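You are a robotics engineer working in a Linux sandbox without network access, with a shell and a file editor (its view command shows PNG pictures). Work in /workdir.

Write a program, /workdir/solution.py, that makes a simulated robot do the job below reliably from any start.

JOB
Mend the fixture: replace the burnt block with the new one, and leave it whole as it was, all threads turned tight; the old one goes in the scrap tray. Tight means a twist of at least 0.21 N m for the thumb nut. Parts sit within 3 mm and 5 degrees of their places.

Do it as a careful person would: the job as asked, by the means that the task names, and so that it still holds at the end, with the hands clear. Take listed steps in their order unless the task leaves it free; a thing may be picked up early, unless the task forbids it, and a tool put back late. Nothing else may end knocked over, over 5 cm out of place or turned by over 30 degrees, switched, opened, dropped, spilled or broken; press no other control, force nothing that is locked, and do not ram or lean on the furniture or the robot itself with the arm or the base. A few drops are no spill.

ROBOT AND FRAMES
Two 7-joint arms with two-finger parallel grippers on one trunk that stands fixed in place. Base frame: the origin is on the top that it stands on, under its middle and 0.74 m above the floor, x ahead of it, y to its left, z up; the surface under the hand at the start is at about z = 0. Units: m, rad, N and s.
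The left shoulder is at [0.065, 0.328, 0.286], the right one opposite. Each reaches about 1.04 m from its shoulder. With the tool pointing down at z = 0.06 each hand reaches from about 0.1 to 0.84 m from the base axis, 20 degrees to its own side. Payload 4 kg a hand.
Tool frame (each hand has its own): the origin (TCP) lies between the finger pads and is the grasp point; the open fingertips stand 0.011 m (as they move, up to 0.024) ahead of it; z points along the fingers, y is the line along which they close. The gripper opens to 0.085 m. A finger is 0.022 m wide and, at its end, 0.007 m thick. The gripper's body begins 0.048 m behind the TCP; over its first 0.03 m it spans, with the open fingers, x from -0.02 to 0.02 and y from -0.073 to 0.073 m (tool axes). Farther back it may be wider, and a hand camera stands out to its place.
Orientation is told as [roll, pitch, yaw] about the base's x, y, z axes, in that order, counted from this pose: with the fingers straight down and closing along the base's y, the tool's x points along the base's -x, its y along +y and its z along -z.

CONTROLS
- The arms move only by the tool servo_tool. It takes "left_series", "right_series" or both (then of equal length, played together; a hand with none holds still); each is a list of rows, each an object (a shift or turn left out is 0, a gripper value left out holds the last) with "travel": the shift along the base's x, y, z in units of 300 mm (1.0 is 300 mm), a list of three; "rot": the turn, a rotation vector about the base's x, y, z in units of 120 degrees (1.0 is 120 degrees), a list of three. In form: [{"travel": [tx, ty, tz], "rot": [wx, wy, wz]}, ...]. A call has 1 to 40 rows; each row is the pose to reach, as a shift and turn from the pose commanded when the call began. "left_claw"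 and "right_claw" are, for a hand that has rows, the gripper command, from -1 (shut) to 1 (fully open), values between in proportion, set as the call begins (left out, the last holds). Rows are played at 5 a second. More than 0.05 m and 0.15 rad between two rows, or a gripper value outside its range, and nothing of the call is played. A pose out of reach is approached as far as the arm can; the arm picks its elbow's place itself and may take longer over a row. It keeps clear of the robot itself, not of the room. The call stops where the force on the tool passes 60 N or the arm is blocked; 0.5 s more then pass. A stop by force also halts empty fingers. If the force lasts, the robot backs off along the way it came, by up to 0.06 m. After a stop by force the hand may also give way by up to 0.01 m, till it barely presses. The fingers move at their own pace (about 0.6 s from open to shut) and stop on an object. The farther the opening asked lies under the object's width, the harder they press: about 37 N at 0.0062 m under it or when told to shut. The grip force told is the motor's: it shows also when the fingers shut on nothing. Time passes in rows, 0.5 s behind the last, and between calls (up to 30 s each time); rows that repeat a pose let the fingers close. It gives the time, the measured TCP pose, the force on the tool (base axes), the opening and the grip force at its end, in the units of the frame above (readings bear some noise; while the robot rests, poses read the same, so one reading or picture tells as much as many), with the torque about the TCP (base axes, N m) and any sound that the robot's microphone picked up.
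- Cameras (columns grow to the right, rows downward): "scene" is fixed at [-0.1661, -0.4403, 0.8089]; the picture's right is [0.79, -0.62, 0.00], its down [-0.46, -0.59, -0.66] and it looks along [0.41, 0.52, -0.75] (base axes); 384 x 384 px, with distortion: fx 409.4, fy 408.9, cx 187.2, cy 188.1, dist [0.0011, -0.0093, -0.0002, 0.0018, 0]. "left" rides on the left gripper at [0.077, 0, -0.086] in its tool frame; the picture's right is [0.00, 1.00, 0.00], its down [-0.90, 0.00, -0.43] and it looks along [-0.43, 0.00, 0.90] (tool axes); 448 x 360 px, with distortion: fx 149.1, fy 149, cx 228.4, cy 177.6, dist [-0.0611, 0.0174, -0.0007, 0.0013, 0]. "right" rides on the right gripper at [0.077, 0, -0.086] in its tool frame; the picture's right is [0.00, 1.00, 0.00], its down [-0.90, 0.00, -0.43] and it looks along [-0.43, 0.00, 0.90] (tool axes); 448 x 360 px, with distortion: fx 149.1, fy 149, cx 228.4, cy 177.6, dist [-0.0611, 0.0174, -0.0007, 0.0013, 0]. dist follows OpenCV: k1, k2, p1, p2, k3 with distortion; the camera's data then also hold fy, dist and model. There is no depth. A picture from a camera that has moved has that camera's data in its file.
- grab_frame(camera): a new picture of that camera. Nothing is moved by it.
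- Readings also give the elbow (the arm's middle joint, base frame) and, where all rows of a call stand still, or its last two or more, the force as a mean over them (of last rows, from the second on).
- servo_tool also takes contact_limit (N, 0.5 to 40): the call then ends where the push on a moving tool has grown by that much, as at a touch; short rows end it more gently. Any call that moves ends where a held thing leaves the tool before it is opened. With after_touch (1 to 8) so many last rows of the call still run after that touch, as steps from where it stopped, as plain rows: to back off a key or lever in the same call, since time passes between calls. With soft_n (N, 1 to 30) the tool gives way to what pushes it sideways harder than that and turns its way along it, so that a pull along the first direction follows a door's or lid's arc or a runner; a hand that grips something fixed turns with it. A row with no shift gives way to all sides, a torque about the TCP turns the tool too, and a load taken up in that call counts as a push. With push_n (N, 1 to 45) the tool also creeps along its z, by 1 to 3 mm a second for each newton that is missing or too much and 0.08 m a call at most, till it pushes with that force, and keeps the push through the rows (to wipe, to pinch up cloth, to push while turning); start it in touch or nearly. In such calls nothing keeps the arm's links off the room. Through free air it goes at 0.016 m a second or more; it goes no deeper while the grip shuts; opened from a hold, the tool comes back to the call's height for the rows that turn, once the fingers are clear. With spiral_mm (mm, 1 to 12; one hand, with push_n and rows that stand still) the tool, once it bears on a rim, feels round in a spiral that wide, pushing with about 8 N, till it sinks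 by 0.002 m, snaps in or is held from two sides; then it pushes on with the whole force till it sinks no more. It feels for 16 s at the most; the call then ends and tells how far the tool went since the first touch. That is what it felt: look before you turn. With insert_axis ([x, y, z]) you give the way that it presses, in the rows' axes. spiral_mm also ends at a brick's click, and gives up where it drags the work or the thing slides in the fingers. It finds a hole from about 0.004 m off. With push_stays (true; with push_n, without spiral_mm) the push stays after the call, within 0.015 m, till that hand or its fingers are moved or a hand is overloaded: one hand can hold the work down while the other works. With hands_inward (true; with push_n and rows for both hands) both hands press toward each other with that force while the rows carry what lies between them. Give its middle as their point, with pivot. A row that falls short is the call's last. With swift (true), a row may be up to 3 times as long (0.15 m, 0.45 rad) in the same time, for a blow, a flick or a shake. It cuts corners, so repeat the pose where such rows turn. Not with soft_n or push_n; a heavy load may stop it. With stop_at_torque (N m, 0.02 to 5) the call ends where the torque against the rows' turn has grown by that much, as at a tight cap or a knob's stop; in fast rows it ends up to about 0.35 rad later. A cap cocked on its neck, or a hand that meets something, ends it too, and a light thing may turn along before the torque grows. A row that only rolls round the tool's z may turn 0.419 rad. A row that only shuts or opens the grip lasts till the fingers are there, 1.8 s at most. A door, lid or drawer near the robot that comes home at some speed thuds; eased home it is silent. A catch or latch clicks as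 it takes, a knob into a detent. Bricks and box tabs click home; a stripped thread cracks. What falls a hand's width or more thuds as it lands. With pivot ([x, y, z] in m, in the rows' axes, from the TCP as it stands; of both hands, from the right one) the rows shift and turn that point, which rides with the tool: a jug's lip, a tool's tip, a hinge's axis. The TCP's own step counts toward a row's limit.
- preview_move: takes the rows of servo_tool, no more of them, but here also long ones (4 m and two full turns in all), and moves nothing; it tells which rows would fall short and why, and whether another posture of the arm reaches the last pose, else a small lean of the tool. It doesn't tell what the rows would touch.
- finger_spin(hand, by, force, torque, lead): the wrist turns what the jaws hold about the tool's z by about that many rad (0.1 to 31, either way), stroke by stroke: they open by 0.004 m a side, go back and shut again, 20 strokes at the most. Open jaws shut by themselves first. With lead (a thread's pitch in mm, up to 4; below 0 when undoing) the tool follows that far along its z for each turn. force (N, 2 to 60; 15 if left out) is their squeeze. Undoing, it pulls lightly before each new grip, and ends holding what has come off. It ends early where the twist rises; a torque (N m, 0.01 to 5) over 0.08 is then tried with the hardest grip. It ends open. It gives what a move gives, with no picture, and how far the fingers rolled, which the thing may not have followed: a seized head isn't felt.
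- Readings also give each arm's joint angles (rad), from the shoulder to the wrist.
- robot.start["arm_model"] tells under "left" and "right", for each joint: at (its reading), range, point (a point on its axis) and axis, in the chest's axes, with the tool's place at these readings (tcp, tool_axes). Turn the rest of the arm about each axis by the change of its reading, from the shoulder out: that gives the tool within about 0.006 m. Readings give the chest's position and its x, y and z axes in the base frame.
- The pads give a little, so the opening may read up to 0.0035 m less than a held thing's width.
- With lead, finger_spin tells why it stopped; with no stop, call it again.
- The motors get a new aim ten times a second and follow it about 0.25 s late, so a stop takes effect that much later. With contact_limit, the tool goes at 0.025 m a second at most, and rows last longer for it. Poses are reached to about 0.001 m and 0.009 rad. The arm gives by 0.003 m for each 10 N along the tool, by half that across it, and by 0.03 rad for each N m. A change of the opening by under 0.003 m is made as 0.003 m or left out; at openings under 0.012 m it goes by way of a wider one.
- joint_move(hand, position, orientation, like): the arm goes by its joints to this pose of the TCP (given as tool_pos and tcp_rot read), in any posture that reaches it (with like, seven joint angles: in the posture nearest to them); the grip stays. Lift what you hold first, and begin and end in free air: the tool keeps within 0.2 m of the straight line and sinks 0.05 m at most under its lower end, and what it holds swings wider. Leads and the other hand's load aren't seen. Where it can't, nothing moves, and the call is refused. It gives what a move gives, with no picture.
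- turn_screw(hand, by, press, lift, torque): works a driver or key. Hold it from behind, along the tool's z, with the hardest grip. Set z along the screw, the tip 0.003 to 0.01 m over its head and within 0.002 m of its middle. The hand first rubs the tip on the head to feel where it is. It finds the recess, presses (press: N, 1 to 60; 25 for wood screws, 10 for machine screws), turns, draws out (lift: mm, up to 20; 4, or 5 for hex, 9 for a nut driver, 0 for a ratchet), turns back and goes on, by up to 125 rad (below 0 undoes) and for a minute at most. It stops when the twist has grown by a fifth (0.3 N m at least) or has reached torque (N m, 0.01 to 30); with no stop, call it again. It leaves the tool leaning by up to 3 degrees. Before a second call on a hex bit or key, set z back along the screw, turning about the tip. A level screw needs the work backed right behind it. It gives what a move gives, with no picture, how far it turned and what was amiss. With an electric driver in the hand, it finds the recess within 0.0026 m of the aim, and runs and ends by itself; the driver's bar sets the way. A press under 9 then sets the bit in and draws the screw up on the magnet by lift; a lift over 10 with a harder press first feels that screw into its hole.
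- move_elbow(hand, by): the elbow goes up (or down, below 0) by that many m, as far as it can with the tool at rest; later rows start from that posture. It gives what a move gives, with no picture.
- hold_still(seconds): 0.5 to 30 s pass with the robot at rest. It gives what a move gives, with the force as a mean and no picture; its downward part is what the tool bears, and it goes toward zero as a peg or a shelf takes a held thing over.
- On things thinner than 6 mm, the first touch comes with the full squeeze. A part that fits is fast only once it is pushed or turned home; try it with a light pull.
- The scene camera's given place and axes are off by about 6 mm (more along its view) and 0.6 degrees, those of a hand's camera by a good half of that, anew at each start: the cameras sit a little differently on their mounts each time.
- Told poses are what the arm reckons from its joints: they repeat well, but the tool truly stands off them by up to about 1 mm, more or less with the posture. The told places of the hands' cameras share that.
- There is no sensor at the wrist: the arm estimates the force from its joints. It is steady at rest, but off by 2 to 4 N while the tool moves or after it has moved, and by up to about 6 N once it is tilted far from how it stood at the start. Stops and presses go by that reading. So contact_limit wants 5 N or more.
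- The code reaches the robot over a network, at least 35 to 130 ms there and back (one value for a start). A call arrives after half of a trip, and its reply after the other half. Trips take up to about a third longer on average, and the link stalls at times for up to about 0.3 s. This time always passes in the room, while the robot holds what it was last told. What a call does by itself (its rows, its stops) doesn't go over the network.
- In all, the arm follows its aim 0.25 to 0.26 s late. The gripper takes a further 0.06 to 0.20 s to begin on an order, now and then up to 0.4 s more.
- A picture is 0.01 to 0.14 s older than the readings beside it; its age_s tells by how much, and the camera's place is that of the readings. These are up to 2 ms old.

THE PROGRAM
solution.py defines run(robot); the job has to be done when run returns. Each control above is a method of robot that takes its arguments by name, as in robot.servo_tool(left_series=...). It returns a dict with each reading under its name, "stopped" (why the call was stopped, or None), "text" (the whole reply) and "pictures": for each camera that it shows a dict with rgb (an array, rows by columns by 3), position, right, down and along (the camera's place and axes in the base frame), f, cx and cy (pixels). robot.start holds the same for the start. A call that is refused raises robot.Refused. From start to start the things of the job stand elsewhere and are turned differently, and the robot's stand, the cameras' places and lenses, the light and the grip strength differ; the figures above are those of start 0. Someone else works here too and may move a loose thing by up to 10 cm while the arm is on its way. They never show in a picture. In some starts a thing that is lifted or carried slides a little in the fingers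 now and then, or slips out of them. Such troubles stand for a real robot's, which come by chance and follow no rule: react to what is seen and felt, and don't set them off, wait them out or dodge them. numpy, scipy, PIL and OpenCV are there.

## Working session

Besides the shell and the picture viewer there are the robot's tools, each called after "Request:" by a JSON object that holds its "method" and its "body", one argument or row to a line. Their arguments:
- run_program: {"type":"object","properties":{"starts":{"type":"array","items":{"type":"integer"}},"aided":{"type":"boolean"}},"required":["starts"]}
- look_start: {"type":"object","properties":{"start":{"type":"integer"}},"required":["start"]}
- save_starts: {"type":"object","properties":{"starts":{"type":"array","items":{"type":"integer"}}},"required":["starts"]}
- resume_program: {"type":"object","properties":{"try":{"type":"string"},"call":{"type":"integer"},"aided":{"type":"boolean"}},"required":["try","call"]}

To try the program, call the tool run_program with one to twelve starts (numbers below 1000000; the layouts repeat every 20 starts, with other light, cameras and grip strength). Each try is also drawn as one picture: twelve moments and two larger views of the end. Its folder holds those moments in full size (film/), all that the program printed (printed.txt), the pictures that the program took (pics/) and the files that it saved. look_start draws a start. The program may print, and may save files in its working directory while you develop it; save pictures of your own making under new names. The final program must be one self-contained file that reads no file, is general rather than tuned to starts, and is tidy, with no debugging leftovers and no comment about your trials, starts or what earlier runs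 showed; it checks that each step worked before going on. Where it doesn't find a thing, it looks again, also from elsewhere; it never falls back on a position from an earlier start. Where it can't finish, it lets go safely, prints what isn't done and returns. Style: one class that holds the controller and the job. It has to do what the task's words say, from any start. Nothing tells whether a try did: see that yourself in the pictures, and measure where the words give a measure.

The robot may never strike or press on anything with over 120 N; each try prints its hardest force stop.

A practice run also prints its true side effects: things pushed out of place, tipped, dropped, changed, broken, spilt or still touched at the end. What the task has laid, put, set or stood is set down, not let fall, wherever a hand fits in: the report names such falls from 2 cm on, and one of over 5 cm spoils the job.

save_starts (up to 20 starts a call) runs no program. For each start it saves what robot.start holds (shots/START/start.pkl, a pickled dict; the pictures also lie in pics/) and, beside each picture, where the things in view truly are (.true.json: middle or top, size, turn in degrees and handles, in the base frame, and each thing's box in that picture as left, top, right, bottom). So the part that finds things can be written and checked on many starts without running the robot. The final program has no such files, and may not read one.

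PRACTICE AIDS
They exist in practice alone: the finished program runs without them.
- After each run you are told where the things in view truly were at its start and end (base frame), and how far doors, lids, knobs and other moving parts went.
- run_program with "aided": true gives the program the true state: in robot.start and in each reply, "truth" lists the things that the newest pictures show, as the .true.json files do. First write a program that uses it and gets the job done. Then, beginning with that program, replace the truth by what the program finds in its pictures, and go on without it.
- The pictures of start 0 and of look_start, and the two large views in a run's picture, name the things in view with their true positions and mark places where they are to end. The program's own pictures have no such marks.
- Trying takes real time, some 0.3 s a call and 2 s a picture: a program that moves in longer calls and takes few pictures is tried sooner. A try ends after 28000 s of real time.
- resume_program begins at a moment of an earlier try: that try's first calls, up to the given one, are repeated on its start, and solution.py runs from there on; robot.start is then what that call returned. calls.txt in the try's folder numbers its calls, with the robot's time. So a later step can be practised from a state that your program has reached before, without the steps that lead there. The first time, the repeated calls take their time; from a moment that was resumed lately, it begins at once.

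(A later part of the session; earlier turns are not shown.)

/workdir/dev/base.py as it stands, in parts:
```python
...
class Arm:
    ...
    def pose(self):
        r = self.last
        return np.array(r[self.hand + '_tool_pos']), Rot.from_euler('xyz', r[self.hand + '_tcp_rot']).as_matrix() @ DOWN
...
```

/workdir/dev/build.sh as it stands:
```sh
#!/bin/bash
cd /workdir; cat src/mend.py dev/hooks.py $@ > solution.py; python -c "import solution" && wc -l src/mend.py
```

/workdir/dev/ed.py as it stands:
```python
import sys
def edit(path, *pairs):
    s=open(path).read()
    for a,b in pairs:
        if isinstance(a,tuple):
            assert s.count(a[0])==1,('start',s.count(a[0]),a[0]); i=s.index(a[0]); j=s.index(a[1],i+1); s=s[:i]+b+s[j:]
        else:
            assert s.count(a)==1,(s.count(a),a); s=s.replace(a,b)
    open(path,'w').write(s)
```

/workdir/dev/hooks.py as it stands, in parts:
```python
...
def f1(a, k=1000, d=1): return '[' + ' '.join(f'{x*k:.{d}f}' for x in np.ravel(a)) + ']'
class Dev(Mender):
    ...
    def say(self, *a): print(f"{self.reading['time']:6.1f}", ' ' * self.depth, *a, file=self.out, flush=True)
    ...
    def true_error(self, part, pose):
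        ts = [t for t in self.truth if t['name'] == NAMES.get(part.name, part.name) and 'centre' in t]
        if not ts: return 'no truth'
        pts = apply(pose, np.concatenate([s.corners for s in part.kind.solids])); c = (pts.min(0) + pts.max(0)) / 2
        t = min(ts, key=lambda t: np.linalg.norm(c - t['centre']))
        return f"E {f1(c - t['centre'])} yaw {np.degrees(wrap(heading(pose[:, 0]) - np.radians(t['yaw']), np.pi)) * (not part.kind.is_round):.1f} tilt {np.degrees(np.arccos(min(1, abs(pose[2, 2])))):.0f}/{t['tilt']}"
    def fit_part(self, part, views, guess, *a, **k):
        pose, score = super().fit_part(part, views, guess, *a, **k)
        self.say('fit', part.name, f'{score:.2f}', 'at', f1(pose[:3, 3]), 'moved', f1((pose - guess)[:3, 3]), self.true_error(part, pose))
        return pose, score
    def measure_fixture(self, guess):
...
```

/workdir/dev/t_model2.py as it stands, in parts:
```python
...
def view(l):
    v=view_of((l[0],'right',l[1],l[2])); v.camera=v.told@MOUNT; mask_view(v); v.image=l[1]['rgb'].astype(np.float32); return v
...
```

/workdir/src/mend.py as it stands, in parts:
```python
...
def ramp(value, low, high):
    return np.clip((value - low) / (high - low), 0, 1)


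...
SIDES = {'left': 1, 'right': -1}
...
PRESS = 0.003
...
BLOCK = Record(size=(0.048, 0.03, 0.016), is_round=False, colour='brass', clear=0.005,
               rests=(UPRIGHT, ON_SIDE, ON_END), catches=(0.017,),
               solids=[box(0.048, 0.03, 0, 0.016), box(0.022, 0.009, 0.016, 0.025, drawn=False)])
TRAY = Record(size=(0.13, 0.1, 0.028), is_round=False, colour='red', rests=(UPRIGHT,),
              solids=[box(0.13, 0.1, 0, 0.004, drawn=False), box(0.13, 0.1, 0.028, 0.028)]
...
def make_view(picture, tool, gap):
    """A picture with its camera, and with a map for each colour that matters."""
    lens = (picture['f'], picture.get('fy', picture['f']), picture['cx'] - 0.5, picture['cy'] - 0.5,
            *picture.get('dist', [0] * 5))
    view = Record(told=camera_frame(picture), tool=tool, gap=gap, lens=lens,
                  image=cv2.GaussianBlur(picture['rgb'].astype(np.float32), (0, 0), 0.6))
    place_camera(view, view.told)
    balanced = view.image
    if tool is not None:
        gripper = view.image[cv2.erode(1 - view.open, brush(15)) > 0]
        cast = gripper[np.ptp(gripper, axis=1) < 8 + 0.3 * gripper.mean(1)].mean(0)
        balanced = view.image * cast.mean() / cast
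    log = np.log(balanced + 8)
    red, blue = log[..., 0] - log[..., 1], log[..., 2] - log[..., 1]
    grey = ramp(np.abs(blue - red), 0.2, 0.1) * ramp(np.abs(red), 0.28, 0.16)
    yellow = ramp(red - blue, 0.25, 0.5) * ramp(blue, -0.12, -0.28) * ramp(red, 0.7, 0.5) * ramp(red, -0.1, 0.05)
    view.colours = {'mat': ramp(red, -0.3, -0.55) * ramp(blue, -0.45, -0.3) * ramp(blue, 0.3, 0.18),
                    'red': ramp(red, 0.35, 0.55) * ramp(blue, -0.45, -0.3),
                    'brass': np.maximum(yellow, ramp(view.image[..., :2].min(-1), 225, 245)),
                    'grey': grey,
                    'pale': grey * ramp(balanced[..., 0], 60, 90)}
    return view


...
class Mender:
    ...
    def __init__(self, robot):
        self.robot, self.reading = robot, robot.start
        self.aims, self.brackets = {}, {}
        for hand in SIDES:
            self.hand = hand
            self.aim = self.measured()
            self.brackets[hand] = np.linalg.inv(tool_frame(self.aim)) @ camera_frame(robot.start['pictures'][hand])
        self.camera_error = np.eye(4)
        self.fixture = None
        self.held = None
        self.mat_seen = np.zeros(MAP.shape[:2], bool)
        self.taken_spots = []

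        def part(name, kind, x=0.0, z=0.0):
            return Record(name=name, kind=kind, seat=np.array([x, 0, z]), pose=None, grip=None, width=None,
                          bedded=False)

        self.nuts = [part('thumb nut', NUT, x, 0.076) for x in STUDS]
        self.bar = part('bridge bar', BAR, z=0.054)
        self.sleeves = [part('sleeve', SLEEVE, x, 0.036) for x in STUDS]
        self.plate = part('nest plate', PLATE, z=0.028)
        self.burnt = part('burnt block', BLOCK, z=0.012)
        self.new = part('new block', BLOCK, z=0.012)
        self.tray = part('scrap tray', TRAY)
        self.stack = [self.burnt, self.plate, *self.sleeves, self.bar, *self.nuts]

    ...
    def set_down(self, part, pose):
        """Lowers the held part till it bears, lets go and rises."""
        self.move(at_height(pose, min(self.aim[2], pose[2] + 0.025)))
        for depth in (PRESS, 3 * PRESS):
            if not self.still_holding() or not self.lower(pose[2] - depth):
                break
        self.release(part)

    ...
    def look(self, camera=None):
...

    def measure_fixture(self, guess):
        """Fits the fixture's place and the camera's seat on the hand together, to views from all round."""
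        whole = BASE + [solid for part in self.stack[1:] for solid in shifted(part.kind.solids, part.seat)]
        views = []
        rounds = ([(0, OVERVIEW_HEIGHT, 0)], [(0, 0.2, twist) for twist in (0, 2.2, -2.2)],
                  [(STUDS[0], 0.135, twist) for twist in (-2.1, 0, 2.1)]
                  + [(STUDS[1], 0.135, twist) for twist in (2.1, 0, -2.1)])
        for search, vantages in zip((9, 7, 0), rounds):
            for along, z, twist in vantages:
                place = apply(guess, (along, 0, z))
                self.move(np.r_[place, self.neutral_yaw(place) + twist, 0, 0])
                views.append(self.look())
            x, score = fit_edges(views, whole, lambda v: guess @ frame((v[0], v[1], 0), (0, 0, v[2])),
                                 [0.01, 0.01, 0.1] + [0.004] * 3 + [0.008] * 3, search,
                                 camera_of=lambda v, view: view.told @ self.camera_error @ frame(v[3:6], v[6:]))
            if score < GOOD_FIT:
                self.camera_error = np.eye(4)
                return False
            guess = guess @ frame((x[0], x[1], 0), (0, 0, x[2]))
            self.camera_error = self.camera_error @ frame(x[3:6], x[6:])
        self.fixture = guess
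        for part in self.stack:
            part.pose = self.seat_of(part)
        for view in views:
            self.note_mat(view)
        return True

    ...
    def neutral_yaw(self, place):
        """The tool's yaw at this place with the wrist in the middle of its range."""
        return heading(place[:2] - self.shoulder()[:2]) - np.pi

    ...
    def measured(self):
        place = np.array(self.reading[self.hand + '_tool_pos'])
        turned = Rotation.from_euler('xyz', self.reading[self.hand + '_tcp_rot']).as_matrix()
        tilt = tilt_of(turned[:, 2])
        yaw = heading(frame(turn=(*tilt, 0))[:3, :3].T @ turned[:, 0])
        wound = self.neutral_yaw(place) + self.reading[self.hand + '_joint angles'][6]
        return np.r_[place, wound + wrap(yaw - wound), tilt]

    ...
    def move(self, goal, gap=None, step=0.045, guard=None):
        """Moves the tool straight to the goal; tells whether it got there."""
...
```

View /tmp/m.png

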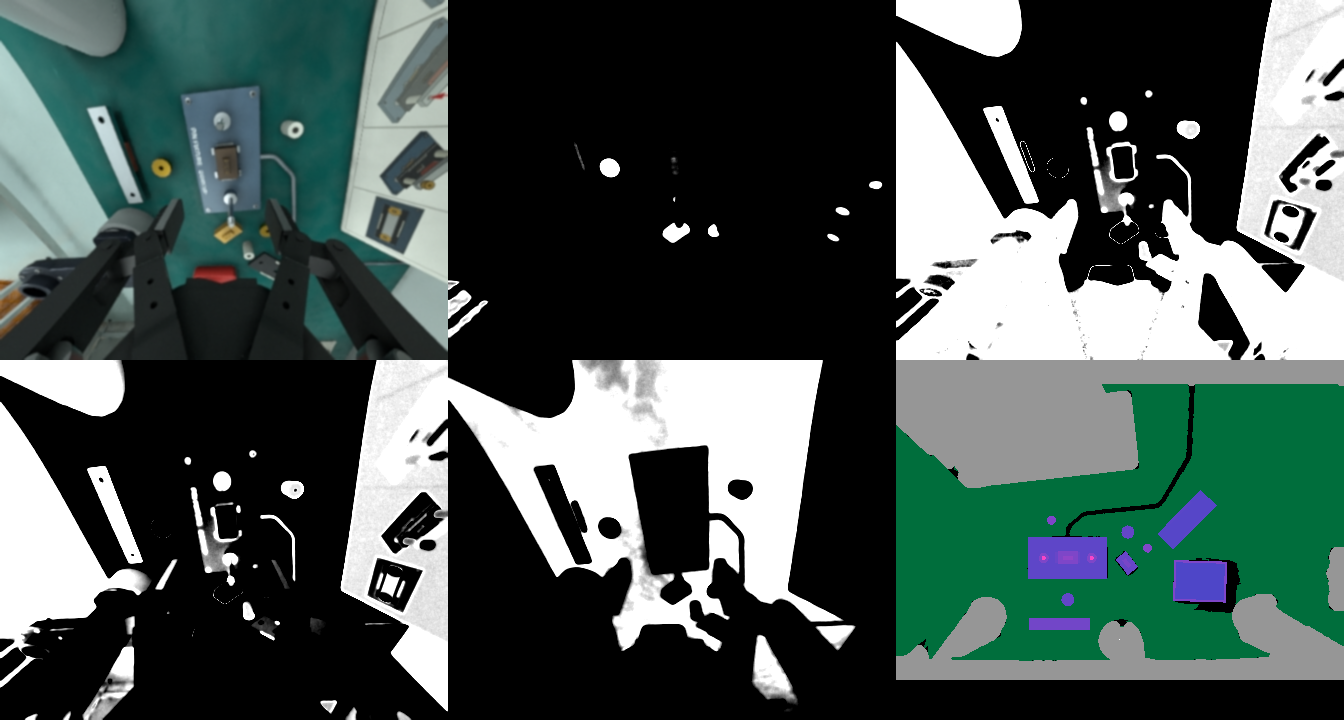

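```bash
cd /workdir; cat > /tmp/e.py <<'E'
import sys; sys.path.insert(0,'dev')
from ed import edit
edit('src/mend.py',
("wound = self.neutral_yaw(place) + self.reading[self.hand + '_joint angles'][6]","wound = self.neutral_yaw(place) - SIDES[self.hand] * self.reading[self.hand + '_joint angles'][6]"),
("TRAY = Record(","BURNT_BLOCK = Record(**{**vars(BLOCK), 'colour': 'brown'})\nTRAY = Record("),
("part('burnt block', BLOCK, z=0.012)","part('burnt block', BURNT_BLOCK, z=0.012)"),
(("    yellow = ramp(","    return view"),'''    warm = ramp(red, -0.08, 0.05) * ramp(red, 0.7, 0.5)
    glare = ramp(view.image[..., :2].min(-1), 225, 245)
    view.colours = {'mat': ramp(red + blue, -0.15, -0.35) * ramp(red, -0.15, -0.3) * ramp(blue, -0.45, -0.3),
                    'red': ramp(red, 0.35, 0.55) * ramp(blue, -0.45, -0.3),
                    'brass': np.maximum(warm * ramp(red - blue, 0.25, 0.5) * ramp(blue, -0.12, -0.28), glare),
                    'brown': warm * ramp(red - blue, 0.08, 0.2),
                    'grey': grey,
                    'pale': grey * ramp(balanced[..., 0], 60, 90)}
'''),
("for depth in (PRESS, 3 * PRESS):","for depth in (PRESS, 2 * PRESS, 4 * PRESS):"),
("""                self.move(np.r_[place, self.neutral_yaw(place) + twist, 0, 0])
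                views.append(self.look())
""","""                if self.move(np.r_[place, self.neutral_yaw(place) + twist, 0, 0]):
                    views.append(self.look())
"""),
)
edit('dev/hooks.py',
("        self.say('fit', part.name, f'{score:.2f}', 'at', f1(pose[:3, 3]), 'moved', f1((pose - guess)[:3, 3]), self.true_error(part, pose))\n",
 "        line = ('fit', part.name, f'{score:.2f}', 'at', f1(pose[:3, 3]), 'moved', f1((pose - guess)[:3, 3]), self.true_error(part, pose))\n        if self.batch is None: self.say(*line)\n        else: self.batch.append((score, line))\n"),
("    def measure_fixture(self, guess):","""    batch = None
    def detect(self, part, views):
        self.batch = []
        r = super().detect(part, views)
        for _, line in sorted(self.batch, key=lambda b: -b[0])[:2]: self.say(len(self.batch), *line)
        self.batch = None
        return r
    def measure_fixture(self, guess):"""))
E
python /tmp/e.py; dev/build.sh
```

```text
1171 src/mend.py
```

Request:
{"method": "run_program", "body": {
  "starts": [0,3,12,17],
  "aided": true
}}

```text
start 0: the program ran to its end; ended at 517 s after 321 calls; force stops 0; side effects: none; picture: runs/018_start0/film.png
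truly, at the start (base frame, m): new block middle [0.192, -0.017, 0.013], turned 38.0 degrees; nest plate middle [0.205, 0.13, 0.033], turned -90.0 degrees; bridge bar middle [0.205, 0.13, 0.065], turned -90.0 degrees; white sleeve middle [0.205, 0.19, 0.051], turned -90.0 degrees; white sleeve middle [0.205, 0.07, 0.051], turned -90.0 degrees; thumb nut middle [0.205, 0.19, 0.083], turned -90.0 degrees; thumb nut middle [0.205, 0.07, 0.083], turned -90.0 degrees; burnt block middle [0.205, 0.13, 0.025], turned -90.0 degrees; scrap tray top [0.145, -0.2, 0.004], turned -93.0 degrees; fixture leaflet middle [0.5, 0.174, 0.133], turned -84.0 degrees; scrap tray middle [0.145, -0.2, 0.014], turned -93.0 degrees
truly, at the end (base frame, m): new block middle [0.192, -0.017, 0.013], turned 38.0 degrees; nest plate middle [0.205, 0.13, 0.033], turned -90.0 degrees; bridge bar middle [0.059, 0.18, 0.011], turned -135.0 degrees; white sleeve middle [0.298, 0.172, 0.015], turned -54.0 degrees; white sleeve middle [0.205, 0.07, 0.051], turned -90.0 degrees; thumb nut middle [0.101, 0.13, 0.008], turned 97.0 degrees; thumb nut middle [0.269, -0.021, 0.008], turned 49.0 degrees; burnt block middle [0.205, 0.13, 0.025], turned -90.0 degrees; scrap tray top [0.145, -0.2, 0.004], turned -93.0 degrees; fixture leaflet middle [0.5, 0.174, 0.133], turned -84.0 degrees
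Stopped: the sleeve could not be brought to its place. Not done: take off a sleeve; take off a sleeve; take off a nest plate; put the burnt block in the tray; fit a new block; fit a nest plate; fit a sleeve; fit a sleeve; fit a bridge bar; fit a thumb nut; fit a thumb nut; check the finished job

start 3: the program ran to its end; ended at 641 s after 389 calls; force stops 0; side effects: none; picture: runs/018_start3/film.png
truly, at the start (base frame, m): new block middle [0.056, 0.165, 0.013], turned 140.0 degrees; nest plate middle [0.205, 0.13, 0.033], turned -90.0 degrees; bridge bar middle [0.205, 0.13, 0.065], turned -90.0 degrees; white sleeve middle [0.205, 0.19, 0.051], turned -90.0 degrees; white sleeve middle [0.205, 0.07, 0.051], turned -90.0 degrees; thumb nut middle [0.205, 0.19, 0.083], turned -90.0 degrees; thumb nut middle [0.205, 0.07, 0.083], turned -90.0 degrees; scrap tray top [0.154, -0.057, 0.004], turned -25.0 degrees; fixture leaflet middle [0.473, 0.202, 0.133], turned -75.0 degrees; scrap tray middle [0.154, -0.057, 0.014], turned -25.0 degrees
truly, at the end (base frame, m): new block middle [0.205, 0.13, 0.025], turned 90.0 degrees; nest plate middle [0.206, 0.13, 0.033], turned -90.0 degrees; bridge bar middle [0.206, 0.131, 0.065], turned -90.0 degrees; white sleeve middle [0.206, 0.19, 0.051], turned -74.0 degrees; white sleeve middle [0.206, 0.07, 0.051], turned -76.0 degrees; thumb nut middle [0.1, 0.1, 0.008], turned 98.0 degrees; thumb nut middle [0.208, 0.073, 0.094], turned 36.0 degrees; burnt block middle [0.155, -0.056, 0.017], turned -108.0 degrees; scrap tray top [0.154, -0.057, 0.004], turned -25.0 degrees; scrap tray middle [0.154, -0.057, 0.014], turned -25.0 degrees; fixture leaflet middle [0.473, 0.202, 0.133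], turned -75.0 degrees
Stopped: there is no room to grip the thumb nut. Not done: fit a thumb nut; fit a thumb nut; check the finished job

start 12: the program ran to its end; ended at 886 s after 489 calls; force stops 0; side effects: none; picture: runs/018_start12/film.png
truly, at the start (base frame, m): new block middle [0.141, -0.022, 0.013], turned -131.0 degrees; nest plate middle [0.105, 0.13, 0.033], turned -90.0 degrees; bridge bar middle [0.105, 0.13, 0.065], turned -90.0 degrees; white sleeve middle [0.105, 0.19, 0.051], turned -90.0 degrees; white sleeve middle [0.105, 0.07, 0.051], turned -90.0 degrees; thumb nut middle [0.105, 0.19, 0.083], turned -90.0 degrees; thumb nut middle [0.105, 0.07, 0.083], turned -90.0 degrees; burnt block middle [0.105, 0.13, 0.025], turned -90.0 degrees; scrap tray top [0.045, -0.2, 0.004], turned -93.0 degrees; fixture leaflet middle [0.338, 0.143, 0.133], turned -86.0 degrees
truly, at the end (base frame, m): new block middle [0.105, 0.13, 0.025], turned -90.0 degrees; nest plate middle [0.106, 0.131, 0.033], turned -90.0 degrees; bridge bar middle [0.106, 0.131, 0.065], turned -90.0 degrees; white sleeve middle [0.106, 0.19, 0.051], turned -21.0 degrees; thumb nut middle [0.105, 0.19, 0.091], turned 141.0 degrees; thumb nut middle [0.105, 0.07, 0.083], turned 95.0 degrees; burnt block middle [0.043, -0.178, 0.017], turned -116.0 degrees; scrap tray top [0.045, -0.2, 0.004], turned -93.0 degrees; fixture leaflet middle [0.338, 0.143, 0.133], turned -86.0 degrees
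Stopped: the fingers cannot get round a thumb nut. Not done: fit a thumb nut; check the finished job

start 17: the program ran to its end; ended at 178 s after 86 calls; force stops 0; side effects: none; picture: runs/018_start17/film.png
truly, at the start (base frame, m): new block middle [0.282, -0.093, 0.013], turned 81.0 degrees; nest plate middle [0.195, -0.23, 0.033], turned 90.0 degrees; bridge bar middle [0.195, -0.23, 0.065], turned 90.0 degrees; white sleeve middle [0.195, -0.29, 0.051], turned 90.0 degrees; white sleeve middle [0.195, -0.17, 0.051], turned 90.0 degrees; thumb nut middle [0.195, -0.29, 0.083], turned 90.0 degrees; thumb nut middle [0.195, -0.17, 0.083], turned 90.0 degrees; scrap tray top [0.255, 0.1, 0.004], turned 87.0 degrees; scrap tray middle [0.255, 0.1, 0.014], turned 87.0 degrees
truly, at the end (base frame, m): new block middle [0.282, -0.093, 0.013], turned 81.0 degrees; nest plate middle [0.195, -0.23, 0.033], turned 90.0 degrees; bridge bar middle [0.195, -0.23, 0.065], turned 90.0 degrees; white sleeve middle [0.195, -0.29, 0.051], turned 90.0 degrees; white sleeve middle [0.195, -0.17, 0.051], turned 90.0 degrees; thumb nut middle [0.195, -0.29, 0.083], turned 90.0 degrees; thumb nut middle [0.3, -0.22, 0.008], turned -52.0 degrees; scrap tray top [0.255, 0.1, 0.004], turned 87.0 degrees; fixture leaflet middle [-0.102, -0.286, 0.133], turned 92.0 degrees
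Stopped: the fingers cannot get round a thumb nut. Not done: take off a thumb nut; take off a bridge bar; take off a sleeve; take off a sleeve; take off a nest plate; put the burnt block in the tray; fit a new block; fit a nest plate; fit a sleeve; fit a sleeve; fit a bridge bar; fit a thumb nut; fit a thumb nut; check the finished job
```

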